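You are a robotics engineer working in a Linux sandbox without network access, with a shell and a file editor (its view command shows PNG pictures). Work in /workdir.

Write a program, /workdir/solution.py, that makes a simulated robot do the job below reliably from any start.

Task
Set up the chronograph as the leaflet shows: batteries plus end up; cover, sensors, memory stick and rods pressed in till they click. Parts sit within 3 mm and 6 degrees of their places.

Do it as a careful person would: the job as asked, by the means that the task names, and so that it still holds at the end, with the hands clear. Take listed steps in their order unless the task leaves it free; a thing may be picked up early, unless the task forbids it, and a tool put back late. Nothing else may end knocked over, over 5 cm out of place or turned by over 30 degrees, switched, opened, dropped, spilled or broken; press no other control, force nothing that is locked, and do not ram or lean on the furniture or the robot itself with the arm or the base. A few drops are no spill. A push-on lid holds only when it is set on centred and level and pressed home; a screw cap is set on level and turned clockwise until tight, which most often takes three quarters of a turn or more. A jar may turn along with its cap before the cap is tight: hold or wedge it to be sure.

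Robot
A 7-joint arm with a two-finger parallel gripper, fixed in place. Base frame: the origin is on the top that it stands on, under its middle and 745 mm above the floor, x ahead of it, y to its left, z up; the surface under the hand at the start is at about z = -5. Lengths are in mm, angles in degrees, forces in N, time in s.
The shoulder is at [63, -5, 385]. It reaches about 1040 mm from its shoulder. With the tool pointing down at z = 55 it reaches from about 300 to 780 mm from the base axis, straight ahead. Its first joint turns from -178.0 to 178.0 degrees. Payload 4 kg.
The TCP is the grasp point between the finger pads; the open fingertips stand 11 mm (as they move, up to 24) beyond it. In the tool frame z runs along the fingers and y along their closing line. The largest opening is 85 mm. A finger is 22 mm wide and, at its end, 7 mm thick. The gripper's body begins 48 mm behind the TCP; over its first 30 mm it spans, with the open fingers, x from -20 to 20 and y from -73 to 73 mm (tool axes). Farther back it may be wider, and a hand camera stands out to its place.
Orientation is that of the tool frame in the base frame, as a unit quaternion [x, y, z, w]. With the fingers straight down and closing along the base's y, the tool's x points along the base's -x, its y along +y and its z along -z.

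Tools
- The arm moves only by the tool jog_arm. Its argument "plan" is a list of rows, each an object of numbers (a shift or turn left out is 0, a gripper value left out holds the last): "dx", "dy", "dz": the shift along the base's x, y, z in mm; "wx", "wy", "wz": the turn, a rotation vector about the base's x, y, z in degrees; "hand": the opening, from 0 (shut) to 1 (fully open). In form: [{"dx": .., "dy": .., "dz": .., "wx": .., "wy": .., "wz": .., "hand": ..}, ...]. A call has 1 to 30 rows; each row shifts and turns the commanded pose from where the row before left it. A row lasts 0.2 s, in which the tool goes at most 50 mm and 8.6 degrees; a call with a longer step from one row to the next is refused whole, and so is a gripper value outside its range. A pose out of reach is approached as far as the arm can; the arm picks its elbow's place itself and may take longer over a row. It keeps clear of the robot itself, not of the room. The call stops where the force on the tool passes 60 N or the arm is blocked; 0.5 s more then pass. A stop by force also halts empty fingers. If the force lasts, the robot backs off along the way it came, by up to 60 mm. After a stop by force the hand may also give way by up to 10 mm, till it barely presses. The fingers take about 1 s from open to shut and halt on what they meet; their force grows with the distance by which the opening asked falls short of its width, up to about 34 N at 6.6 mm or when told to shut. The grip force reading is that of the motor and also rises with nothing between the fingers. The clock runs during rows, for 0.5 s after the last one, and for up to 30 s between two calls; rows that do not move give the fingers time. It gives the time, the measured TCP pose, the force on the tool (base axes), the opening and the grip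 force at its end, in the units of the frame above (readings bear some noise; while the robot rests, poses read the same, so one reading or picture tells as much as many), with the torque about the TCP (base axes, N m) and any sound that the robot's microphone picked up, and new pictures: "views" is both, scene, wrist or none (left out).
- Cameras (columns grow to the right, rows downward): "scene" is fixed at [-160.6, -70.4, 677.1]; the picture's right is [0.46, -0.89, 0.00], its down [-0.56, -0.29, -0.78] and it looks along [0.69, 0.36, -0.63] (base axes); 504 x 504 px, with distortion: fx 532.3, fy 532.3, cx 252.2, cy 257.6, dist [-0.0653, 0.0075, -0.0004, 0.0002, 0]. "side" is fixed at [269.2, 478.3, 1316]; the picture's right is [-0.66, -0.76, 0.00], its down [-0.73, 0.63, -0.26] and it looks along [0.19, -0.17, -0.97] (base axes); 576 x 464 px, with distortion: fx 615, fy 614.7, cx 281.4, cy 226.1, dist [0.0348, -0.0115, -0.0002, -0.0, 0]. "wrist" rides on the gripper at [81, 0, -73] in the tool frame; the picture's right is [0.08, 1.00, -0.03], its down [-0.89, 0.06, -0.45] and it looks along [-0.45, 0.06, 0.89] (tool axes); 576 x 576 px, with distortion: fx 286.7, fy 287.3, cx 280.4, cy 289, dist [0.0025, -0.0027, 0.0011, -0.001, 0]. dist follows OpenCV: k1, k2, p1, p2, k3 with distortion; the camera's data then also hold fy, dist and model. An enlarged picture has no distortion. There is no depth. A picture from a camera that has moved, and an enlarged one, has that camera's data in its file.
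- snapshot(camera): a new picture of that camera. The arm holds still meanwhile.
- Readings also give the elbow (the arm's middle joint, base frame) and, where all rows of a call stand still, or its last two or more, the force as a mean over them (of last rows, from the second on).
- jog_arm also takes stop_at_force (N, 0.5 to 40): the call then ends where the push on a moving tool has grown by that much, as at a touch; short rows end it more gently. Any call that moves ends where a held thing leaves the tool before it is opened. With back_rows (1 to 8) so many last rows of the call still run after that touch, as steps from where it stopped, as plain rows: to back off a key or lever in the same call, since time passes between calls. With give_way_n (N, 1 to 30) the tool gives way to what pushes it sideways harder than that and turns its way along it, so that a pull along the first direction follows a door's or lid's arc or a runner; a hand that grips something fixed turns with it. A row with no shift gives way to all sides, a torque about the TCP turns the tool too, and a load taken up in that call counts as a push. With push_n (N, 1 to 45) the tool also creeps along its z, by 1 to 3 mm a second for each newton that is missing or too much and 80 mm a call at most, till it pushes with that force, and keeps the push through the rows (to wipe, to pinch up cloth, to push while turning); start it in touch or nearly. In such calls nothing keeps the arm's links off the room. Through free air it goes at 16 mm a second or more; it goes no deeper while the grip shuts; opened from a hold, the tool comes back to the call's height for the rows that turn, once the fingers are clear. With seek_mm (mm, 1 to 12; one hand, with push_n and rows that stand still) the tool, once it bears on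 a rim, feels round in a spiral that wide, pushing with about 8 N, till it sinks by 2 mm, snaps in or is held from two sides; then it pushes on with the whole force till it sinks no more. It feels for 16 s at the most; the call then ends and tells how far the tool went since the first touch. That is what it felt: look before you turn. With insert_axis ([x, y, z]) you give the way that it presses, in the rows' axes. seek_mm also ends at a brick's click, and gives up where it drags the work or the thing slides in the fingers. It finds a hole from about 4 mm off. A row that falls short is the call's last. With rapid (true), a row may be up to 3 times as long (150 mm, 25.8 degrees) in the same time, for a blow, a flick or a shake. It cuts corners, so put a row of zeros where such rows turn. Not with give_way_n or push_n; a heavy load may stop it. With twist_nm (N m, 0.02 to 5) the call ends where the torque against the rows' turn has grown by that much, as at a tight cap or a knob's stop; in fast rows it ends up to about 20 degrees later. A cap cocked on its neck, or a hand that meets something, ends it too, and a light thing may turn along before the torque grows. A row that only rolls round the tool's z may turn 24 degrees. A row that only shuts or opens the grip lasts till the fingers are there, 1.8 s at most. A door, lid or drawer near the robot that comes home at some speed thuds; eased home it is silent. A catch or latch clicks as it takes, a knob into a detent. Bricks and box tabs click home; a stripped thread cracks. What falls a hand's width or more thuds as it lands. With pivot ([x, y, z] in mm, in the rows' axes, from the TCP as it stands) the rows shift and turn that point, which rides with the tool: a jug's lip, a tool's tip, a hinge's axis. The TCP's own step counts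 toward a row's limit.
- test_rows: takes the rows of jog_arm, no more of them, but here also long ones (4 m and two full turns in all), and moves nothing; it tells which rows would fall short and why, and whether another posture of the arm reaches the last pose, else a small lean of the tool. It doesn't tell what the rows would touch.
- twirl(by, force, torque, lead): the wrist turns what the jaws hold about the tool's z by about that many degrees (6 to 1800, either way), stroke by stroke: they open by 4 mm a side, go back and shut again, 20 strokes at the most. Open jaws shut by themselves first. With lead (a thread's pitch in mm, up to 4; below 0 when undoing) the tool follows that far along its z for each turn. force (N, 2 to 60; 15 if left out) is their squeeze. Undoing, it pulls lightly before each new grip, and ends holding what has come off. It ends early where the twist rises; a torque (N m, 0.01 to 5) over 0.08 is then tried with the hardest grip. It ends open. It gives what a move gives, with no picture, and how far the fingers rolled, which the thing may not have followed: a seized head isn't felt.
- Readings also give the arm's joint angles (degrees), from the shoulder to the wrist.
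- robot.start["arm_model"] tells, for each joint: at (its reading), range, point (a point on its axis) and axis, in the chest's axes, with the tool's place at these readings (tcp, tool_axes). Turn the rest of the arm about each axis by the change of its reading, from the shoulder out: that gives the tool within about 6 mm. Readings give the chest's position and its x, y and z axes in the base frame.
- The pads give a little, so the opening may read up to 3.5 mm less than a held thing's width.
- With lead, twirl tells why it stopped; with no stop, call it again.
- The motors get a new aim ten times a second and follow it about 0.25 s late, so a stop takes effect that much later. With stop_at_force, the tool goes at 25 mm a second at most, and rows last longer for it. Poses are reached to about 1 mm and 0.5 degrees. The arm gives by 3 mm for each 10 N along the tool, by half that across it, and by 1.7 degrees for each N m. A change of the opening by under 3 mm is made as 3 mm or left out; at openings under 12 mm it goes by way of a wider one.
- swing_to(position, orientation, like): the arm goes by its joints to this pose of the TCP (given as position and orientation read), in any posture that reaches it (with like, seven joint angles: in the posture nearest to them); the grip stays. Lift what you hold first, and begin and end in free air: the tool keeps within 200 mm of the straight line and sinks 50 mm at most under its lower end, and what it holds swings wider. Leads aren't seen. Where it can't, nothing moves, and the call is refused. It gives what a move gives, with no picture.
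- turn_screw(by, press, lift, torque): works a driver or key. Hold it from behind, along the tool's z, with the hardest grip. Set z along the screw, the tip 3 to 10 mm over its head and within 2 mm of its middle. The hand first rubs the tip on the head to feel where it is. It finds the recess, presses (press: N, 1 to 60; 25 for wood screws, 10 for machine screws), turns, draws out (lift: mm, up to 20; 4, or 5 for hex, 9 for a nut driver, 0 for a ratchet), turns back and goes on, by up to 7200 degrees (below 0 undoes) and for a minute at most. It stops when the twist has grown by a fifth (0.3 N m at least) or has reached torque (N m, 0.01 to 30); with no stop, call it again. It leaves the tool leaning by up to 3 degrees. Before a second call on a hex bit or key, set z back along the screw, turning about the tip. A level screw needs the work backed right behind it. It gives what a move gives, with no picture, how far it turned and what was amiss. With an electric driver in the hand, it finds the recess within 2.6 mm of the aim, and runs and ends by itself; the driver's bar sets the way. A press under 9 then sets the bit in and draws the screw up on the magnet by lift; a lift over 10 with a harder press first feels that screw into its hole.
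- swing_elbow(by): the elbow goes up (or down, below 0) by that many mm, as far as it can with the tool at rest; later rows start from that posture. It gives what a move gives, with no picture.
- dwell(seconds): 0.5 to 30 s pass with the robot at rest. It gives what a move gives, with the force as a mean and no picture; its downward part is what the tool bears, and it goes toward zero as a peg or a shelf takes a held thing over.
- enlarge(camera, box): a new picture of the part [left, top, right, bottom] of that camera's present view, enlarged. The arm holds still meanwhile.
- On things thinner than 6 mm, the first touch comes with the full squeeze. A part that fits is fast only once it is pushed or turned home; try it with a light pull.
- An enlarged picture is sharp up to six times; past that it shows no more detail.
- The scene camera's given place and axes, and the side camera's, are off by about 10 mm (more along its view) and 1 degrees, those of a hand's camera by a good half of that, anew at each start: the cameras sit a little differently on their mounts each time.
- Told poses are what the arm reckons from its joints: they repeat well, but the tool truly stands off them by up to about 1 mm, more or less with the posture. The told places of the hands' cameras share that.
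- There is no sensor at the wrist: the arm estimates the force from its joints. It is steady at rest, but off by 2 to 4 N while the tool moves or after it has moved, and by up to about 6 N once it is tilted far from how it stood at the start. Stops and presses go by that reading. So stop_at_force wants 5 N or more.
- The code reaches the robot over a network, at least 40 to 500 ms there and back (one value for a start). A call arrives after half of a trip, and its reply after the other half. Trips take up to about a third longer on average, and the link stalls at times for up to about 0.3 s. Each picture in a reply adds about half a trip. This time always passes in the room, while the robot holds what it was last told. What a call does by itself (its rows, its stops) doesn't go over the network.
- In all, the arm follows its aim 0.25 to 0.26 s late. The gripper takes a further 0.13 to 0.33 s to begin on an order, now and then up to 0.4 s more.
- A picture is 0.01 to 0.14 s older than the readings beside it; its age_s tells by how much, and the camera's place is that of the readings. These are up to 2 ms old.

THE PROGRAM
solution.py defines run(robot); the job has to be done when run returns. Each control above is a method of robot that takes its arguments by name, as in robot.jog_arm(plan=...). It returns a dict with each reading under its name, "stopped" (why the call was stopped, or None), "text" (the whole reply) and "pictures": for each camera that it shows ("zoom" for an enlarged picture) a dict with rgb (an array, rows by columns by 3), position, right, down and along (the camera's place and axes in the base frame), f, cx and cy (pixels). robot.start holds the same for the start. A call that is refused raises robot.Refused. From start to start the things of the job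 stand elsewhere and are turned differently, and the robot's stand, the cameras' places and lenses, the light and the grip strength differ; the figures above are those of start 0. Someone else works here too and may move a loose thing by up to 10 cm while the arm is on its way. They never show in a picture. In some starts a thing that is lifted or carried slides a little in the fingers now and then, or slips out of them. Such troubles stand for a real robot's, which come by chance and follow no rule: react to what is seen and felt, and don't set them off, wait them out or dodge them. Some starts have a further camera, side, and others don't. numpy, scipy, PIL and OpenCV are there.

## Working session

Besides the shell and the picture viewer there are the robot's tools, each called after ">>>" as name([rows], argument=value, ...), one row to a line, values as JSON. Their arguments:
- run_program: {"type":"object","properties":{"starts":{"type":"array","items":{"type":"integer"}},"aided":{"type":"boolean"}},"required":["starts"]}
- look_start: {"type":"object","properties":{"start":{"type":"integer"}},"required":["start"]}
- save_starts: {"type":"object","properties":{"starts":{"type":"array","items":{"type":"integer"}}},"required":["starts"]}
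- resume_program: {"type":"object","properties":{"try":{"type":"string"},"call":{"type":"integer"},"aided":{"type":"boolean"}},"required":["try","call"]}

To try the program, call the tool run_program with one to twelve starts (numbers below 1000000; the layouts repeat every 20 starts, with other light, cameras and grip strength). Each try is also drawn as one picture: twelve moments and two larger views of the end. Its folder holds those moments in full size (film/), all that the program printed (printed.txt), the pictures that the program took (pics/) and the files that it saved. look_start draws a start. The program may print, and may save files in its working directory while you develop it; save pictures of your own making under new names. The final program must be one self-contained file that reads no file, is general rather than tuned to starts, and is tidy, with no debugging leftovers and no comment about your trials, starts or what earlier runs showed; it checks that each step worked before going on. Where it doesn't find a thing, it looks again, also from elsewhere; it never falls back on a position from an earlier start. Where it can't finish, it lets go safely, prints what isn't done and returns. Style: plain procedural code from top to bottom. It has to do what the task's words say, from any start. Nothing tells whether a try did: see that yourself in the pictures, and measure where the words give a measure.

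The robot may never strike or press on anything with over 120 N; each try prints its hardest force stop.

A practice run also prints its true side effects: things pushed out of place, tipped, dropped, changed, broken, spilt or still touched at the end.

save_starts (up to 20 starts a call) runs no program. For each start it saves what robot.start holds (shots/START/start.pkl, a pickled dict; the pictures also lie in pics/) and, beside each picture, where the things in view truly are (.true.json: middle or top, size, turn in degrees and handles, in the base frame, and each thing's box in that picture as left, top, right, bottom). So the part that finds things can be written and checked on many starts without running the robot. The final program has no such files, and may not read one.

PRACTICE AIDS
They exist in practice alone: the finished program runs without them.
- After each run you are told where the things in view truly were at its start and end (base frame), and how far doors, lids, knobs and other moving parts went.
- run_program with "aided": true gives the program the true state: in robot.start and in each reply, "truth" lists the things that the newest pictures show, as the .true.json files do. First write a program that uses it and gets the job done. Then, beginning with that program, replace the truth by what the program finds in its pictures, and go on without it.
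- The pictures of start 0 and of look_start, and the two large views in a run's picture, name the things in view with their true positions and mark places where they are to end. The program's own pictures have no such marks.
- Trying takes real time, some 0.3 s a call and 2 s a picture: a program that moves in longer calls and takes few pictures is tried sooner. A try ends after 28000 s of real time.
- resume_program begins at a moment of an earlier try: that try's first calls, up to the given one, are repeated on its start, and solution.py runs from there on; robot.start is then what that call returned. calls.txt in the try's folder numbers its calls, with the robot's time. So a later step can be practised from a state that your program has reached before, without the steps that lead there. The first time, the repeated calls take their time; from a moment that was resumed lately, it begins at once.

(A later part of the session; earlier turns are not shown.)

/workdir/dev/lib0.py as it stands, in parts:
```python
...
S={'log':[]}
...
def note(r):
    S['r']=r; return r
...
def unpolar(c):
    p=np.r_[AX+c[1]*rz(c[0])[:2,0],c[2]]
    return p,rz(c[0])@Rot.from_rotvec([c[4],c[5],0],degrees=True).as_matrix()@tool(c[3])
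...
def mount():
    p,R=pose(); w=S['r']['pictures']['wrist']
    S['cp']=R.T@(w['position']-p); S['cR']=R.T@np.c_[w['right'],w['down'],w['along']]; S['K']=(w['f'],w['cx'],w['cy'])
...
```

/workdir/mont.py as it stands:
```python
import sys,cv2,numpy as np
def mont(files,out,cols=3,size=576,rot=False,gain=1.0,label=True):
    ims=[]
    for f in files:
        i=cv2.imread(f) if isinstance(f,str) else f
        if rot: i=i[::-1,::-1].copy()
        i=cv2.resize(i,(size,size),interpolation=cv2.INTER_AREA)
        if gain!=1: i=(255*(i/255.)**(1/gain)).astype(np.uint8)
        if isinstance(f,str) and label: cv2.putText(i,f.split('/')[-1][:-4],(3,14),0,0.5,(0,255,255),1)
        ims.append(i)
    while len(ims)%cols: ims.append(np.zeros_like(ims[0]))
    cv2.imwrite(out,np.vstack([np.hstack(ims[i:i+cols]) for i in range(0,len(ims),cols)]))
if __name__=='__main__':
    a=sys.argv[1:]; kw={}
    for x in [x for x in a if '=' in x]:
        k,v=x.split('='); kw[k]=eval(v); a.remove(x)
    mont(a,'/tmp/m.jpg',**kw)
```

>>> run_program(starts=[15,2], aided=true)

```text
start 15: the program ran to its end; ended at 24 s after 22 calls; force stops 0; side effects: none; picture: runs/005_start15/film.png
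truly, at the start (base frame, mm): chronograph base middle [290.0, 135.0, 16.0], turned -87.0 degrees; battery middle [200.0, -368.0, 21.0], turned -30.0 degrees; battery middle [162.0, 31.0, 21.0], turned 120.0 degrees; battery middle [219.0, -399.0, 21.0], turned 131.0 degrees; light screen middle [468.0, -248.0, 2.0], turned -167.0 degrees; light screen middle [336.0, -118.0, 2.0], turned 16.0 degrees; green sensor middle [421.0, -368.0, 10.0], turned 134.0 degrees; red sensor middle [186.0, -39.0, 10.0], turned -45.0 degrees; battery cover middle [403.0, -12.0, 11.0], turned -120.0 degrees; memory stick middle [199.0, -313.0, 32.0], turned 98.0 degrees; screen rod middle [191.0, -255.0, 76.0], turned -105.0 degrees; screen rod middle [248.0, -247.0, 76.0], turned 17.0 degrees; screen rod middle [306.0, -239.0, 76.0], turned 140.0 degrees; screen rod middle [364.0, -230.0, 76.0], turned -73.0 degrees; chronograph leaflet middle [580.0, -1.0, 118.0], turned -83.0 degrees; chronograph parts block middle [281.0, -272.0, 7.0], turned -82.0 degrees
truly, at the end (base frame, mm): chronograph base middle [290.0, 135.0, 16.0], turned -87.0 degrees; battery middle [200.0, -368.0, 21.0], turned -30.0 degrees; battery middle [162.0, 31.0, 21.0], turned 120.0 degrees; battery middle [219.0, -399.0, 21.0], turned 131.0 degrees; light screen middle [468.0, -248.0, 2.0], turned -167.0 degrees; light screen middle [336.0, -118.0, 2.0], turned 16.0 degrees; green sensor middle [421.0, -368.0, 10.0], turned 134.0 degrees; red sensor middle [186.0, -39.0, 10.0], turned -45.0 degrees; battery cover middle [403.0, -12.0, 11.0], turned -120.0 degrees; memory stick middle [199.0, -313.0, 32.0], turned 98.0 degrees; screen rod middle [191.0, -255.0, 76.0], turned -105.0 degrees; screen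 rod middle [248.0, -247.0, 76.0], turned 17.0 degrees; screen rod middle [306.0, -239.0, 76.0], turned 140.0 degrees; screen rod middle [364.0, -230.0, 76.0], turned -73.0 degrees; chronograph leaflet middle [580.0, -1.0, 118.0], turned -83.0 degrees; chronograph parts block middle [281.0, -272.0, 7.0], turned -82.0 degrees
truly, parts that move: blind slat turns from -2 (shut) to 82 (open) degrees: 0 at the start, 0 to 0 on the way, 0 at the end
at [521.2, -153.8, 348.5] err [ 0.1 -0.1  0.9] [0. 0. 0.] [8.4, 30.7, 44.1, 83.6, -21.7, 74.4, -142.6] [-1.1, -0.4, -1.9]
at [155.6, -357.1, 450.1] err [-0.2  0.3  0.1] [ 0.01 -0.05 -0.07] [-16.7, -18.6, 41.9, 115.9, 24.3, 52.5, -25.5] [-1.2, 0.3, -0.5]
at [394.7, -156.0, 449.8] err [-0.6  0.4 -0.2] [ 0.08 -0.09  0.28] [6.8, -13.3, 24.8, 115.5, 10.9, 49.1, -11.1] [0.1, -1.0, 0.2]
at [395.3, 155.8, 449.7] err [-0.  -0.6 -0.3] [-0.32 -0.17 -0.2 ] [30.1, -11.2, 3.9, 115.0, 2.2, 48.2, -2.2] [0.2, -0.6, -0.3]
at [155.2, 357.4, 450.1] err [-0.6  0.   0.1] [0.01 0.29 0.08] [54.8, -11.1, -15.3, 114.2, -7.0, 48.8, 7.8] [-0.7, 0.7, -1.0]
dict_keys(['stopped', 'text', 'taken', 'truth', 'pictures'])
at [390.6, 0.3, 249.5] err [ 0.6  0.3 -0.5] [ 0.    0.   -0.16] [13.8, 16.2, 17.2, 121.4, -6.9, 43.3, 97.7] [-1.1, 0.3, -0.8]
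1 85.1 0.0 18.8
0.5 43.1 0.0 20.6
0.2 17.1 0.0 22.1
0 0.0 18.8 23.4
15.02219009399414

start 2: the program ran to its end; ended at 28 s after 22 calls; force stops 0; side effects: none; picture: runs/005_start2/film.png
truly, at the start (base frame, mm): chronograph base middle [327.0, 184.0, 18.0], turned -31.0 degrees; battery middle [782.0, -133.0, 22.0], turned 141.0 degrees; battery middle [661.0, -71.0, 22.0], turned 5.0 degrees; battery middle [445.0, -30.0, 22.0], turned -27.0 degrees; light screen middle [581.0, 113.0, 5.0], turned 48.0 degrees; light screen middle [486.0, -50.0, 5.0], turned -46.0 degrees; green sensor middle [609.0, -12.0, 13.0], turned 139.0 degrees; red sensor middle [674.0, -266.0, 13.0], turned -5.0 degrees; battery cover middle [179.0, -13.0, 13.0], turned -84.0 degrees; memory stick middle [555.0, -290.0, 31.0], turned 155.0 degrees; screen rod middle [507.0, -267.0, 71.0], turned 75.0 degrees; screen rod middle [529.0, -221.0, 71.0], turned 145.0 degrees; screen rod middle [551.0, -174.0, 71.0], turned -28.0 degrees; screen rod middle [573.0, -128.0, 71.0], turned 72.0 degrees; chronograph parts block middle [564.0, -209.0, 10.0], turned -25.0 degrees; blind slat middle [593.0, -612.0, 389.0], turned to 0.0 degrees (shut -2.0, open 82.0)
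truly, at the end (base frame, mm): chronograph base middle [327.0, 184.0, 18.0], turned -31.0 degrees; battery middle [782.0, -133.0, 22.0], turned 141.0 degrees; battery middle [661.0, -71.0, 22.0], turned 5.0 degrees; battery middle [445.0, -30.0, 22.0], turned -27.0 degrees; light screen middle [581.0, 113.0, 5.0], turned 48.0 degrees; light screen middle [486.0, -50.0, 5.0], turned -46.0 degrees; green sensor middle [609.0, -12.0, 13.0], turned 139.0 degrees; red sensor middle [674.0, -266.0, 13.0], turned -5.0 degrees; battery cover middle [179.0, -13.0, 13.0], turned -84.0 degrees; memory stick middle [555.0, -290.0, 31.0], turned 155.0 degrees; screen rod middle [507.0, -267.0, 71.0], turned 75.0 degrees; screen rod middle [529.0, -221.0, 71.0], turned 145.0 degrees; screen rod middle [551.0, -174.0, 71.0], turned -28.0 degrees; screen rod middle [573.0, -128.0, 71.0], turned 72.0 degrees; chronograph parts block middle [564.0, -209.0, 10.0], turned -25.0 degrees; chronograph leaflet middle [596.0, 272.0, 125.0], turned -33.0 degrees
truly, parts that move: blind slat turns from -2 (shut) to 82 (open) degrees: 0 at the start, 0 to 0 on the way, 0 at the end
at [356.2, -316.6, 348.9] err [-0.1  0.2  0.1] [0. 0. 0.] [-42.4, 19.9, 6.5, 92.9, -2.4, 67.3, -130.6] [0.4, 0.1, -0.5]
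at [155.3, -357.6, 449.8] err [-0.5 -0.2 -0.2] [ 0.03 -0.03 -0.01] [-98.3, -11.2, -17.8, 114.3, -7.7, 48.7, 8.7] [1.2, -1.4, 0.3]
at [395.3, -156.2, 449.0] err [-0.   0.2 -1. ] [-0.18  0.05 -0.05] [-99.8, -21.1, -50.1, 113.7, -32.0, 56.7, 35.3] [-2.7, -1.0, 0.5]
at [395.5, 156.4, 450.3] err [0.2 0.  0.3] [0.15 0.16 0.06] [-85.2, -44.4, -48.3, 113.5, -57.3, 86.8, 65.3] [-0.6, 0.4, -0.6]
at [279.0, 297.7, 449.9] err [ 1.232e+02 -5.970e+01 -1.000e-01] [ 5.000e-02 -1.000e-02 -2.107e+01] [-79.3, -62.0, -35.3, 114.0, -66.9, 117.4, 81.6] [-0.8, 1.0, -0.7]
dict_keys(['stopped', 'text', 'taken', 'truth', 'pictures'])
at [390.1, -0.6, 249.8] err [ 0.1 -0.6 -0.2] [-0.08 -0.24 -0.08] [-127.3, -49.0, -87.1, 119.8, -52.2, 72.9, 152.2] [0.0, 1.4, 0.9]
1 85.1 0.0 21.1
0.5 42.4 0.1 23.5
0.2 17.3 0.1 25.6
0 0.0 42.8 27.8
16.46295666694641
```

```bash
cd /workdir; ls runs
```

```text
002_start5
003_start0
004_start0
005_start15
005_start2
```

```bash
cd /workdir; cat > dev/geo3.py <<'E'
import pickle,cv2,numpy as np,sys
sys.path.insert(0,'dev'); sys.path.insert(0,'.')
from lib0 import *
from mont import mont
def proj(pic,P):
    c=(P-pic['position'])@np.c_[pic['right'],pic['down'],pic['along']]
    return np.stack([pic['f']*c[...,0]/c[...,2]+pic['cx'],pic['f']*c[...,1]/c[...,2]+pic['cy']],-1)
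L=pickle.load(open('runs/005_start15/log.pkl','rb'));L2=pickle.load(open('runs/005_start2/log.pkl','rb'))
o=[]
for l in L[:4]+L2[1:3]:
    im=l['pic']['rgb'][:,:,::-1].copy(); o.append(im)
mont(o,'/tmp/m.jpg',gain=1.5)
o=[]
for l in L+L2:
    if l['tag']=='hand':
        Y,Z=np.meshgrid(np.arange(-130,130,.5),np.arange(-225,35,.5))
        uv=proj(l['pic'],np.stack([0*Y,Y,Z],-1)@l['R'].T+l['p']).astype(np.float32)
        im=cv2.remap(l['pic']['rgb'][:,:,::-1],uv[...,0],uv[...,1],cv2.INTER_CUBIC)
        o.append(im); print(np.round((l['pic']['position']-l['p'])@l['R']))
mont(o[:1]+o[1:2]+o[3:4]+o[4:6]+o[7:],'/tmp/m2.jpg',gain=1.7,size=520)
E
python3 dev/geo3.py
```

```text
[ 383.   83. -653.]
[ 383.   83. -653.]
[ 383.   83. -653.]
[ 383.   83. -653.]
[ 333. -284. -665.]
[ 333. -284. -665.]
[ 333. -284. -665.]
[ 333. -284. -665.]
```

View /tmp/m.jpg

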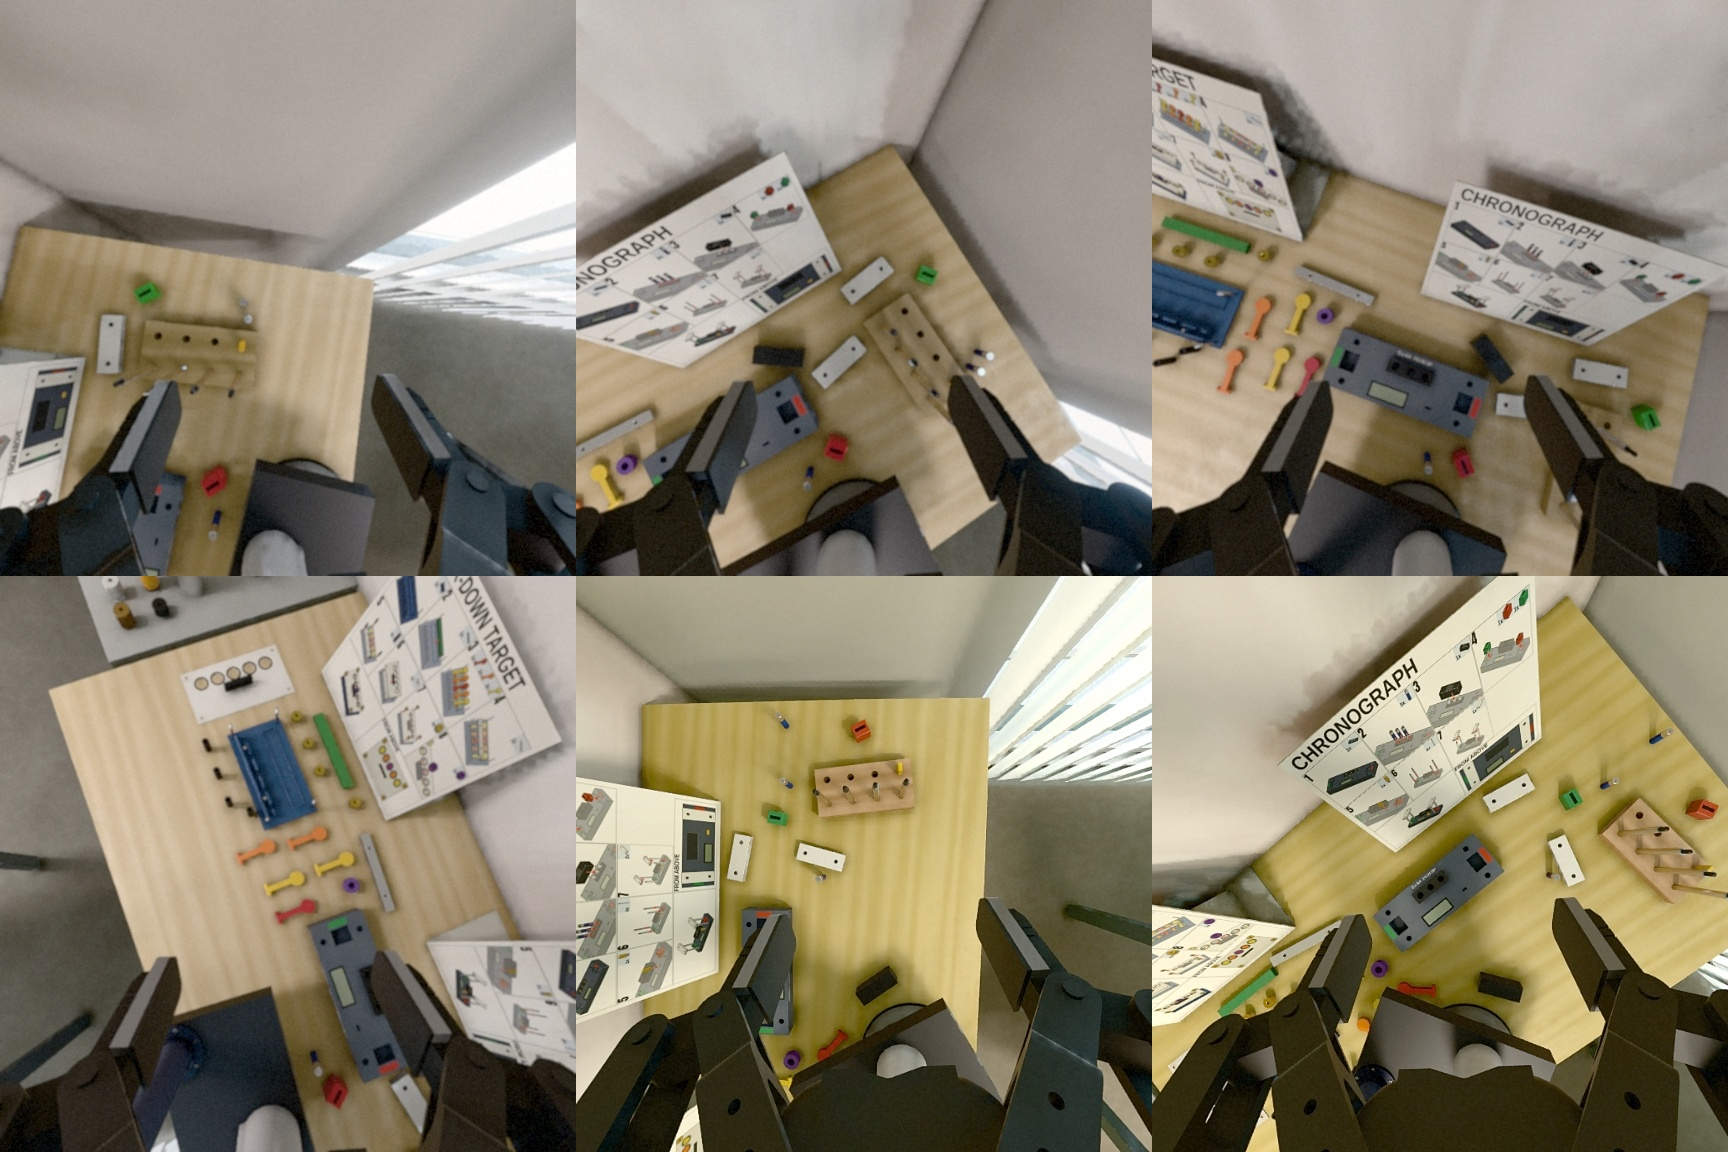

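View /tmp/m2.jpg

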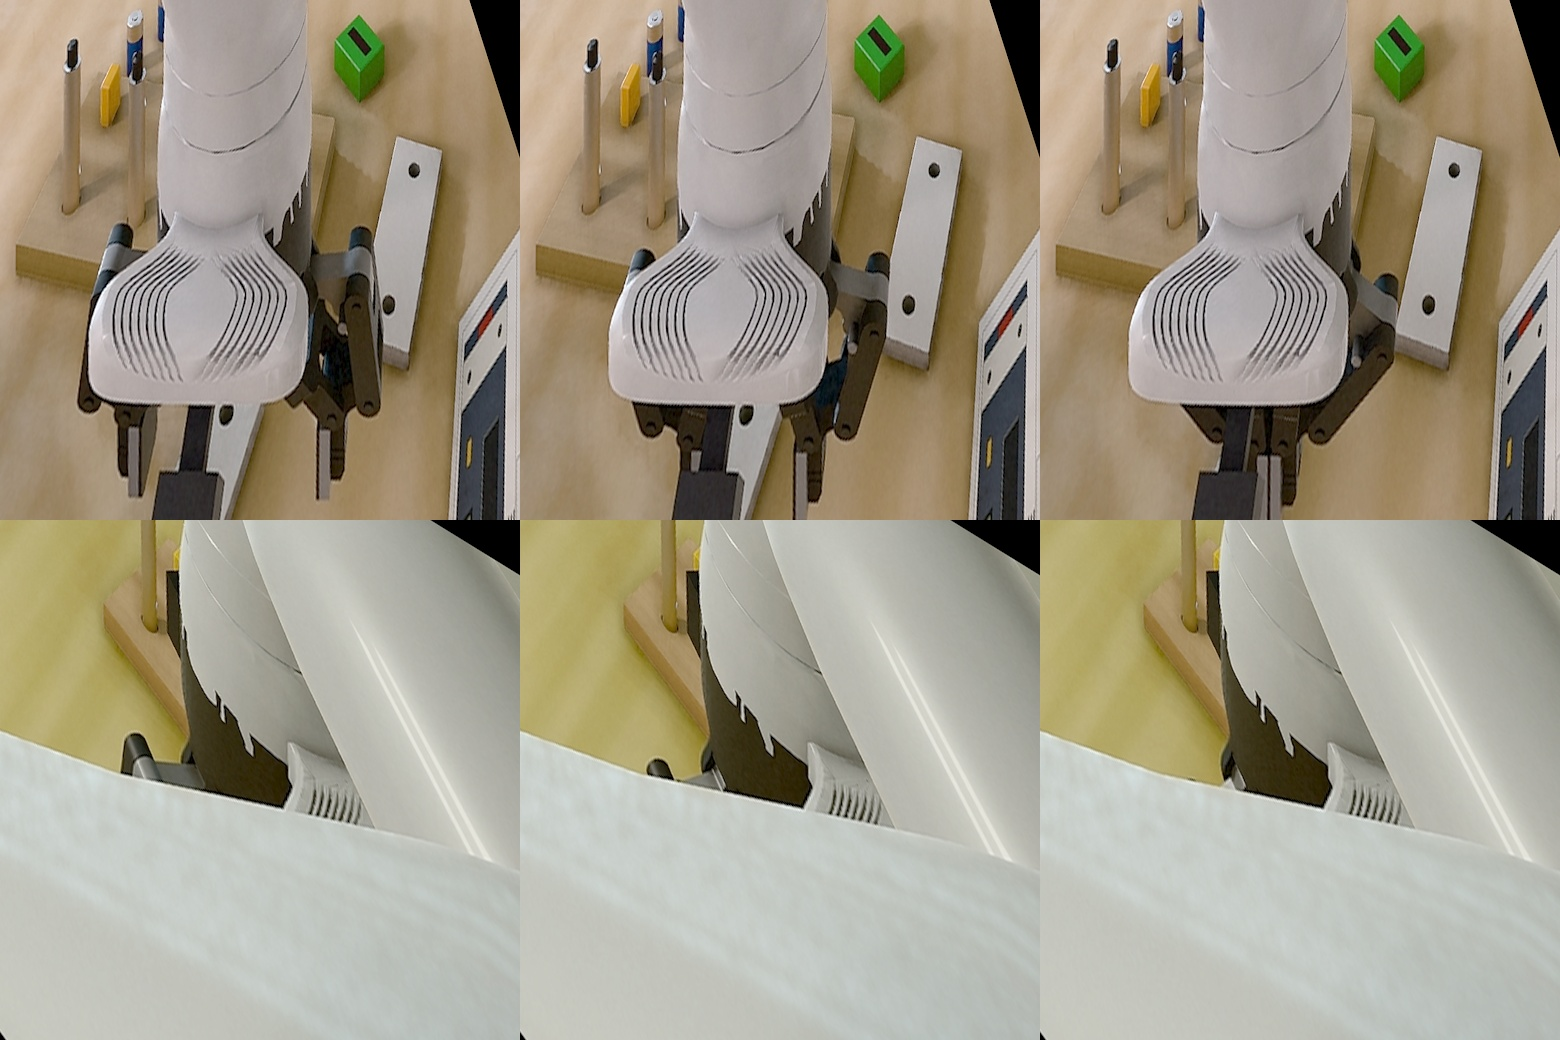

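```bash
cd /workdir; cat > dev/geo4.py <<'E'
import pickle,cv2,numpy as np,sys
sys.path.insert(0,'dev'); sys.path.insert(0,'.')
from lib0 import *
from mont import mont
np.set_printoptions(precision=1,suppress=True)
def proj(pic,P):
    c=(P-pic['position'])@np.c_[pic['right'],pic['down'],pic['along']]
    return np.stack([pic['f']*c[...,0]/c[...,2]+pic['cx'],pic['f']*c[...,1]/c[...,2]+pic['cy']],-1)
def ray(pic,u,v):
    d=pic['right']*(u-pic['cx'])/pic['f']+pic['down']*(v-pic['cy'])/pic['f']+pic['along']; return pic['position'],d/np.linalg.norm(d)
def tri(*rs):
    A=sum(np.eye(3)-np.outer(d,d) for o,d in rs); b=sum((np.eye(3)-np.outer(d,d))@o for o,d in rs); return np.linalg.solve(A,b)
def onz(r,z): return r[0]+r[1]*(z-r[0][2])/r[1][2]
L=[l['pic'] for l in pickle.load(open('runs/005_start15/log.pkl','rb'))];L2=[l['pic'] for l in pickle.load(open('runs/005_start2/log.pkl','rb'))]
print('FR bottom',tri(ray(L[0],256,460),ray(L[1],321,477),ray(L[2],353,553)))
print('FR top',tri(ray(L[0],254,472),ray(L[1],323,487)))
print('FL',tri(ray(L[2],173,460),ray(L[3],271,410)))
print('table',onz(ray(L[0],21,227),-5),onz(ray(L[0],373,279),-5),onz(ray(L[1],314,145),-5),onz(ray(L[3],49,114),-5),onz(ray(L[3],358,15),-5))
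print('table2',onz(ray(L2[1],67,127),-1),onz(ray(L2[1],414,122),-1))
# vertical room corner: intersect in plan
def plan(*rs): return tri(*[(o*[1,1,0],d*[1,1,0]/np.hypot(*d[:2])) for o,d in rs])
print('corner',plan(ray(L[1],420,10),ray(L[0],5,163)))
print('floor line',onz(ray(L[0],100,211),-745),onz(ray(L[0],300,240),-745))
print('floor line2',onz(ray(L2[1],130,104),-745),onz(ray(L2[1],330,104),-745))
o=[]
for pic in (L[0],L[2],L[3]):
  for z in (100,):
    Y,X=np.meshgrid(np.arange(260,-260,-1.),np.arange(260,-260,-1.))
    uv=proj(pic,np.stack([X,Y,0*X+z],-1)).astype(np.float32)
    im=cv2.remap(pic['rgb'][:,:,::-1],uv[...,0],uv[...,1],cv2.INTER_CUBIC)
    im[10::50,::5]=255; im[::5,10::50]=255
    o.append(im)
mont(o,'/tmp/m.jpg',gain=1.9,size=520)
print(onz(ray(L[2],270,481),-5),onz(ray(L[1],270,479),-5))
E
python3 dev/geo4.py
```

```text
FR bottom [ 119.3 -131.6   85.4]
FR top [ 122.4 -127.5  106.3]
FL [120.5 216.2  73.1]
table [ 745.  -441.8   -5. ] [ -50.2 -521.    -5. ] [ 734.9 -441.8   -5. ] [-203.9  975.    -5. ] [ 585.2 1045.3   -5. ]
table2 [991.7 124.7  -1. ] [ 583.2 -531.    -1. ]
corner [ 712.6 -543.5    0. ]
floor line [1144.  -686.9 -745. ] [  88.2 -796.6 -745. ]
floor line2 [1658.6  164.5 -745. ] [1089.8 -711.8 -745. ]
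[110.6  21.   -5. ] [111.4 -24.9  -5. ]
```

View /tmp/m.jpg

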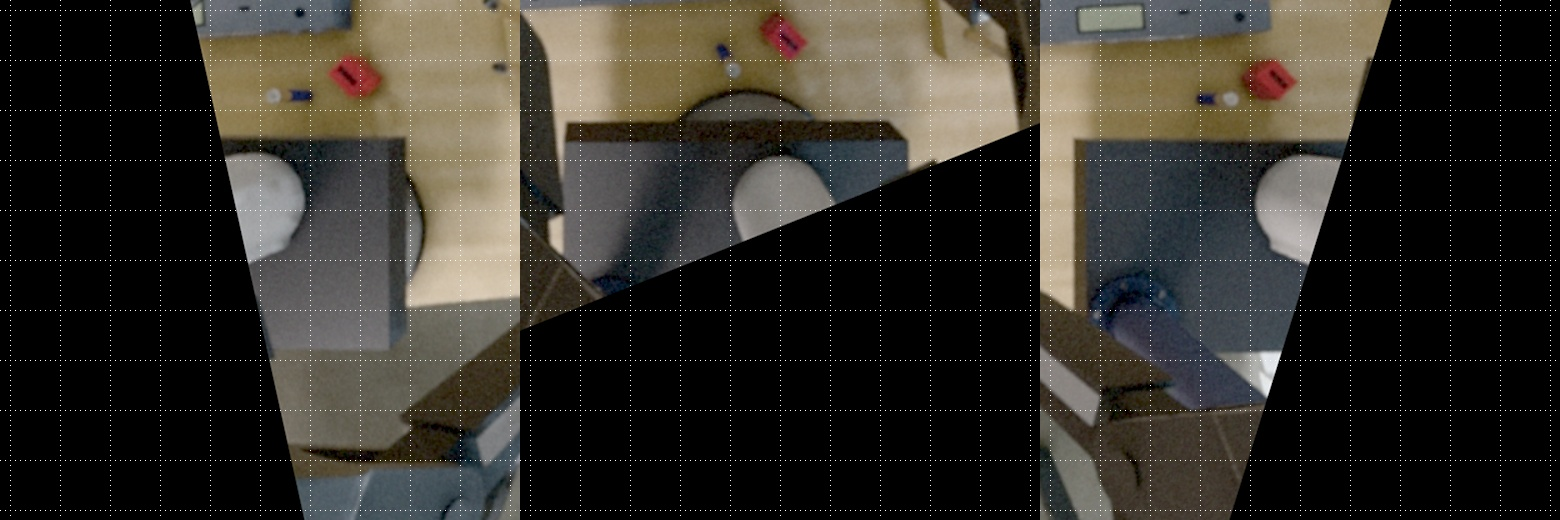

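```bash
cd /workdir
cat > dev/kin.py <<'E'
import pickle,numpy as np
from scipy.spatial.transform import Rotation as Rot
np.set_printoptions(precision=2,suppress=True,linewidth=160)
for s in (0,2,9):
    st=pickle.load(open(f'shots/{s}/start.pkl','rb')); m=st['arm_model']
    R=np.eye(3); t=np.zeros(3); o=[]
    for a,p,q in zip(m['axis'],m['point'],m['at']):
        o.append(np.r_[R@p+t,R@a])
        Q=Rot.from_rotvec(-np.array(a)*q,degrees=True).as_matrix()
        t=t+R@(p-Q@p); R=R@Q
    print(np.array(o)[:,:3].ravel(),R@m['tcp']+t)
print(np.array(o),R@Rot.from_quat(st['orientation']).as_matrix())
E
python3 dev/kin.py
cat dev/lib0.py > solution.py; cat >> solution.py <<'E'
def run(robot):
    note(robot.start); mount()
    def sh(t,r): note(r); print(t,r['time_s'],r['position'],r['orientation'],r['contact_force'],r['stopped'] or '')
    p,R=unpolar([0,450,150,0,0,0])
    r=robot.swing_to(position=list(p),orientation=list(Rot.from_matrix(R).as_quat()),like=[3,35,0,105,0,40,3]); print(r['text']); sh('sw',r)
    sh('dw',robot.dwell(seconds=1)); sh('dw',robot.dwell(seconds=1))
    sh('z',robot.jog_arm(plan=[{'dx':0}]*3)); print(S['r']['joint angles'])
    for d in (.3,.3,-.3,-1,):
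        sh(d,robot.jog_arm(plan=[{'dx':d,'dy':d}]))
    sh('dw',robot.dwell(seconds=1))
    sh('dn',robot.jog_arm(plan=[{'dz':-20,'hand':0}]*6));print(S['r']['joint angles'])
    sh('dw',robot.dwell(seconds=1))
    sh('z',robot.jog_arm(plan=[{'dx':0}]*3))
    r=robot.jog_arm(plan=[{'dz':-1}]*20,stop_at_force=6); sh('t',r)
    sh('dw',robot.dwell(seconds=1))
    for d in (-2,-2,2): sh(d,robot.jog_arm(plan=[{'dz':d},{'dz':0},{'dz':0}]))
    r=robot.jog_arm(plan=[{'dz':0}]*10,push_n=40); sh('p',r); print(r['text'][:200])
    sh('dw',robot.dwell(seconds=1))
    for d in (0,2,2,10): sh(d,robot.jog_arm(plan=[{'dz':d},{'dz':0},{'dz':0}]))
E
```

```text
[  60.      0.   -128.3    59.96   -5.37    0.     59.94  -11.74  210.45   60.04   -5.37  420.8    60.09    1.02  629.24   60.05    1.17  735.09   60.06
    1.38  902.59] [  60.15    1.4  1044.59]
[  60.      0.   -128.3    60.     -5.38    0.     59.98  -11.77  210.4    59.97   -5.36  420.85   59.96    0.96  629.29   60.01    1.19  735.24   60.
    1.32  902.64] [  59.96    1.37 1044.74]
[  60.      0.   -128.3    59.94   -5.36    0.     60.01  -11.78  210.41   60.     -5.39  420.81   59.96    1.01  629.23   60.01    1.21  735.24   60.03
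    1.37  902.64] [  59.97    1.37 1044.74]
[[  60.      0.   -128.3     0.      0.      1.  ]
 [  59.94   -5.36    0.     -0.      1.      0.  ]
 [  60.01  -11.78  210.41   -0.     -0.     -1.  ]
 [  60.     -5.39  420.81    0.      1.      0.  ]
 [  59.96    1.01  629.23   -0.      0.     -1.  ]
 [  60.01    1.21  735.24   -0.      1.      0.  ]
 [  60.03    1.37  902.64    0.      0.     -1.  ]] [[-1.  0. -0.]
 [-0. -1. -0.]
 [-0. -0.  1.]]
```

>>> run_program(starts=[0])

```text
start 0: the program ran to its end; ended at 40 s after 23 calls; force stops 0; side effects: none; picture: runs/006_start0/film.png
truly, at the start (base frame, mm): chronograph base middle [267.0, 292.0, 14.0], turned 176.0 degrees; battery middle [706.0, 165.0, 19.0], turned 74.0 degrees; battery middle [349.0, 390.0, 19.0], turned -4.0 degrees; battery middle [609.0, 463.0, 19.0], turned 88.0 degrees; light screen middle [467.0, 222.0, 1.0], turned -15.0 degrees; light screen middle [540.0, 292.0, 1.0], turned 18.0 degrees; green sensor middle [551.0, 439.0, 9.0], turned -145.0 degrees; red sensor middle [657.0, 488.0, 9.0], turned -161.0 degrees; battery cover middle [323.0, 121.0, 10.0], turned -31.0 degrees; memory stick middle [708.0, 260.0, 28.0], turned -170.0 degrees; screen rod middle [656.0, 247.0, 69.0], turned -86.0 degrees; screen rod middle [643.0, 299.0, 69.0], turned 61.0 degrees; screen rod middle [630.0, 351.0, 69.0], turned 41.0 degrees; screen rod middle [617.0, 402.0, 69.0], turned 86.0 degrees; chronograph leaflet middle [382.0, 567.0, 124.0], turned 4.0 degrees; chronograph parts block middle [663.0, 331.0, 6.0], turned 14.0 degrees
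truly, at the end (base frame, mm): chronograph base middle [267.0, 292.0, 14.0], turned 176.0 degrees; battery middle [706.0, 165.0, 19.0], turned 74.0 degrees; battery middle [349.0, 390.0, 19.0], turned -4.0 degrees; battery middle [609.0, 463.0, 19.0], turned 88.0 degrees; light screen middle [467.0, 222.0, 1.0], turned -15.0 degrees; light screen middle [540.0, 292.0, 1.0], turned 18.0 degrees; green sensor middle [551.0, 439.0, 9.0], turned -145.0 degrees; red sensor middle [657.0, 488.0, 9.0], turned -161.0 degrees; battery cover middle [323.0, 121.0, 10.0], turned -31.0 degrees; memory stick middle [708.0, 260.0, 28.0], turned -170.0 degrees; screen rod middle [656.0, 247.0, 69.0], turned -86.0 degrees; screen rod middle [643.0, 299.0, 69.0], turned 61.0 degrees; screen rod middle [630.0, 351.0, 69.0], turned 41.0 degrees; screen rod middle [617.0, 402.0, 69.0], turned 86.0 degrees; chronograph parts block middle [663.0, 331.0, 6.0], turned 14.0 degrees
time_s: 7.5
position: [510.1, -0.4, 149.8]
orientation: [1.0, -0.001, 0.001, -0.002]
contact_force: [-2.2, -1.0, 1.9]
torque: [0.1, -0.23, -0.01]
gripper_width: 85.2
grasp_force: 0.0
joint angles: [1.9, 38.7, 3.3, 105.0, -3.8, 36.2, 3.7]
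elbow: [324.0, 3.0, 712.9]
chest position: [0.0, -0.1, 384.7]
chest axes: [[1.0, 0.0, 0.0], [0.0, 1.0, 0.0], [0.0, 0.0, 1.0]]
sw 7.5 [510.1, -0.4, 149.8] [1.0, -0.001, 0.001, -0.002] [-2.2, -1.0, 1.9] 
dw 9.2 [510.1, -0.2, 149.9] [1.0, 0.0, 0.001, -0.002] [-2.2, -1.0, 1.8] 
dw 10.8 [510.1, -0.2, 149.9] [1.0, 0.0, 0.001, -0.002] [-2.1, -1.0, 1.9] 
z 12.0 [510.1, -0.2, 149.9] [1.0, 0.0, 0.001, -0.002] [-2.3, -1.1, 1.8] 
[1.9, 38.7, 3.3, 105.1, -3.8, 36.2, 3.7]
0.3 12.8 [510.1, -0.2, 149.9] [1.0, 0.0, 0.001, -0.002] [-2.1, -1.0, 1.9] 
0.3 13.6 [511.1, 0.4, 150.0] [1.0, 0.0, 0.001, -0.002] [-1.4, -1.1, 2.0] 
-0.3 14.4 [511.0, 0.3, 149.9] [1.0, 0.0, 0.001, -0.002] [-1.6, -1.3, 2.1] 
-1 15.2 [509.5, -0.5, 149.5] [1.0, 0.0, 0.001, -0.002] [-1.9, -1.0, 3.4] 
dw 16.9 [509.6, -0.5, 149.5] [1.0, 0.0, 0.001, -0.002] [-1.8, -1.0, 3.2] 
dn 18.8 [508.7, -0.3, 29.9] [1.0, 0.0, 0.0, 0.0] [-1.7, -0.1, 0.9] 
[1.2, 53.7, 2.0, 105.9, -4.6, 20.5, 4.4]
dw 20.4 [508.8, -0.3, 30.2] [1.0, 0.0, 0.0, 0.0] [-1.7, -0.3, 1.0] 
z 21.6 [508.8, -0.3, 30.2] [1.0, 0.0, 0.0, 0.0] [-1.6, -0.3, 0.8] 
t 25.4 [509.2, -0.7, 18.7] [1.0, 0.0, 0.0, 0.0] [-1.8, 0.4, 1.2] stopped in row 16: the force on the tool changed by as much as was asked; the commanded pose now lies on the row's line, as far along as the tool got
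dw 27.0 [509.2, -0.7, 18.7] [1.0, 0.0, 0.0, 0.0] [-2.0, 0.5, 1.1] 
-2 28.2 [509.2, -0.7, 18.7] [1.0, 0.0, 0.0, 0.0] [-2.9, 0.5, 5.2] 
-2 29.4 [509.2, -0.7, 18.7] [1.0, 0.0, 0.0, 0.0] [-4.3, 0.6, 9.5] 
2 30.6 [509.2, -0.7, 18.7] [1.0, 0.0, 0.0, 0.0] [-3.1, 0.4, 5.2] 
p 33.2 [509.3, -0.7, 18.6] [1.0, 0.0, 0.0, 0.0] [-12.9, 0.2, 40.2] 
time_s: 33.2
position: [509.3, -0.7, 18.6]
orientation: [1.0, 0.0, 0.0, 0.0]
contact_force: [-12.9, 0.2, 40.2]
mean force: [-11.75, 0.11, 35.92]
torque: [-0.02, -0.14, 0.07]
gripper_width: 0.0
grasp_f
dw 34.8 [509.3, -0.7, 18.6] [1.0, 0.0, 0.0, 0.0] [-12.9, 0.0, 40.3] 
0 36.0 [509.3, -0.7, 18.6] [1.0, 0.0, 0.0, 0.0] [-12.8, 0.1, 40.3] 
2 37.3 [509.4, -0.8, 18.7] [1.0, 0.0, 0.0, 0.0] [-11.0, 0.4, 38.4] 
2 38.5 [509.4, -0.8, 18.7] [1.0, 0.0, 0.0, 0.0] [-9.7, 0.4, 34.1] 
10 39.7 [509.4, -0.8, 18.7] [1.0, 0.0, 0.0, 0.0] [-3.6, 0.7, 12.3]
```

```bash
cd /workdir; head -22 runs/006_start0/printed.txt
```

```text
time_s: 7.5
position: [510.1, -0.4, 149.8]
orientation: [1.0, -0.001, 0.001, -0.002]
contact_force: [-2.2, -1.0, 1.9]
torque: [0.1, -0.23, -0.01]
gripper_width: 85.2
grasp_force: 0.0
joint angles: [1.9, 38.7, 3.3, 105.0, -3.8, 36.2, 3.7]
elbow: [324.0, 3.0, 712.9]
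chest position: [0.0, -0.1, 384.7]
chest axes: [[1.0, 0.0, 0.0], [0.0, 1.0, 0.0], [0.0, 0.0, 1.0]]
sw 7.5 [510.1, -0.4, 149.8] [1.0, -0.001, 0.001, -0.002] [-2.2, -1.0, 1.9] 
dw 9.2 [510.1, -0.2, 149.9] [1.0, 0.0, 0.001, -0.002] [-2.2, -1.0, 1.8] 
dw 10.8 [510.1, -0.2, 149.9] [1.0, 0.0, 0.001, -0.002] [-2.1, -1.0, 1.9] 
z 12.0 [510.1, -0.2, 149.9] [1.0, 0.0, 0.001, -0.002] [-2.3, -1.1, 1.8] 
[1.9, 38.7, 3.3, 105.1, -3.8, 36.2, 3.7]
0.3 12.8 [510.1, -0.2, 149.9] [1.0, 0.0, 0.001, -0.002] [-2.1, -1.0, 1.9] 
0.3 13.6 [511.1, 0.4, 150.0] [1.0, 0.0, 0.001, -0.002] [-1.4, -1.1, 2.0] 
-0.3 14.4 [511.0, 0.3, 149.9] [1.0, 0.0, 0.001, -0.002] [-1.6, -1.3, 2.1] 
-1 15.2 [509.5, -0.5, 149.5] [1.0, 0.0, 0.001, -0.002] [-1.9, -1.0, 3.4] 
dw 16.9 [509.6, -0.5, 149.5] [1.0, 0.0, 0.001, -0.002] [-1.8, -1.0, 3.2] 
dn 18.8 [508.7, -0.3, 29.9] [1.0, 0.0, 0.0, 0.0] [-1.7, -0.1, 0.9] 
```

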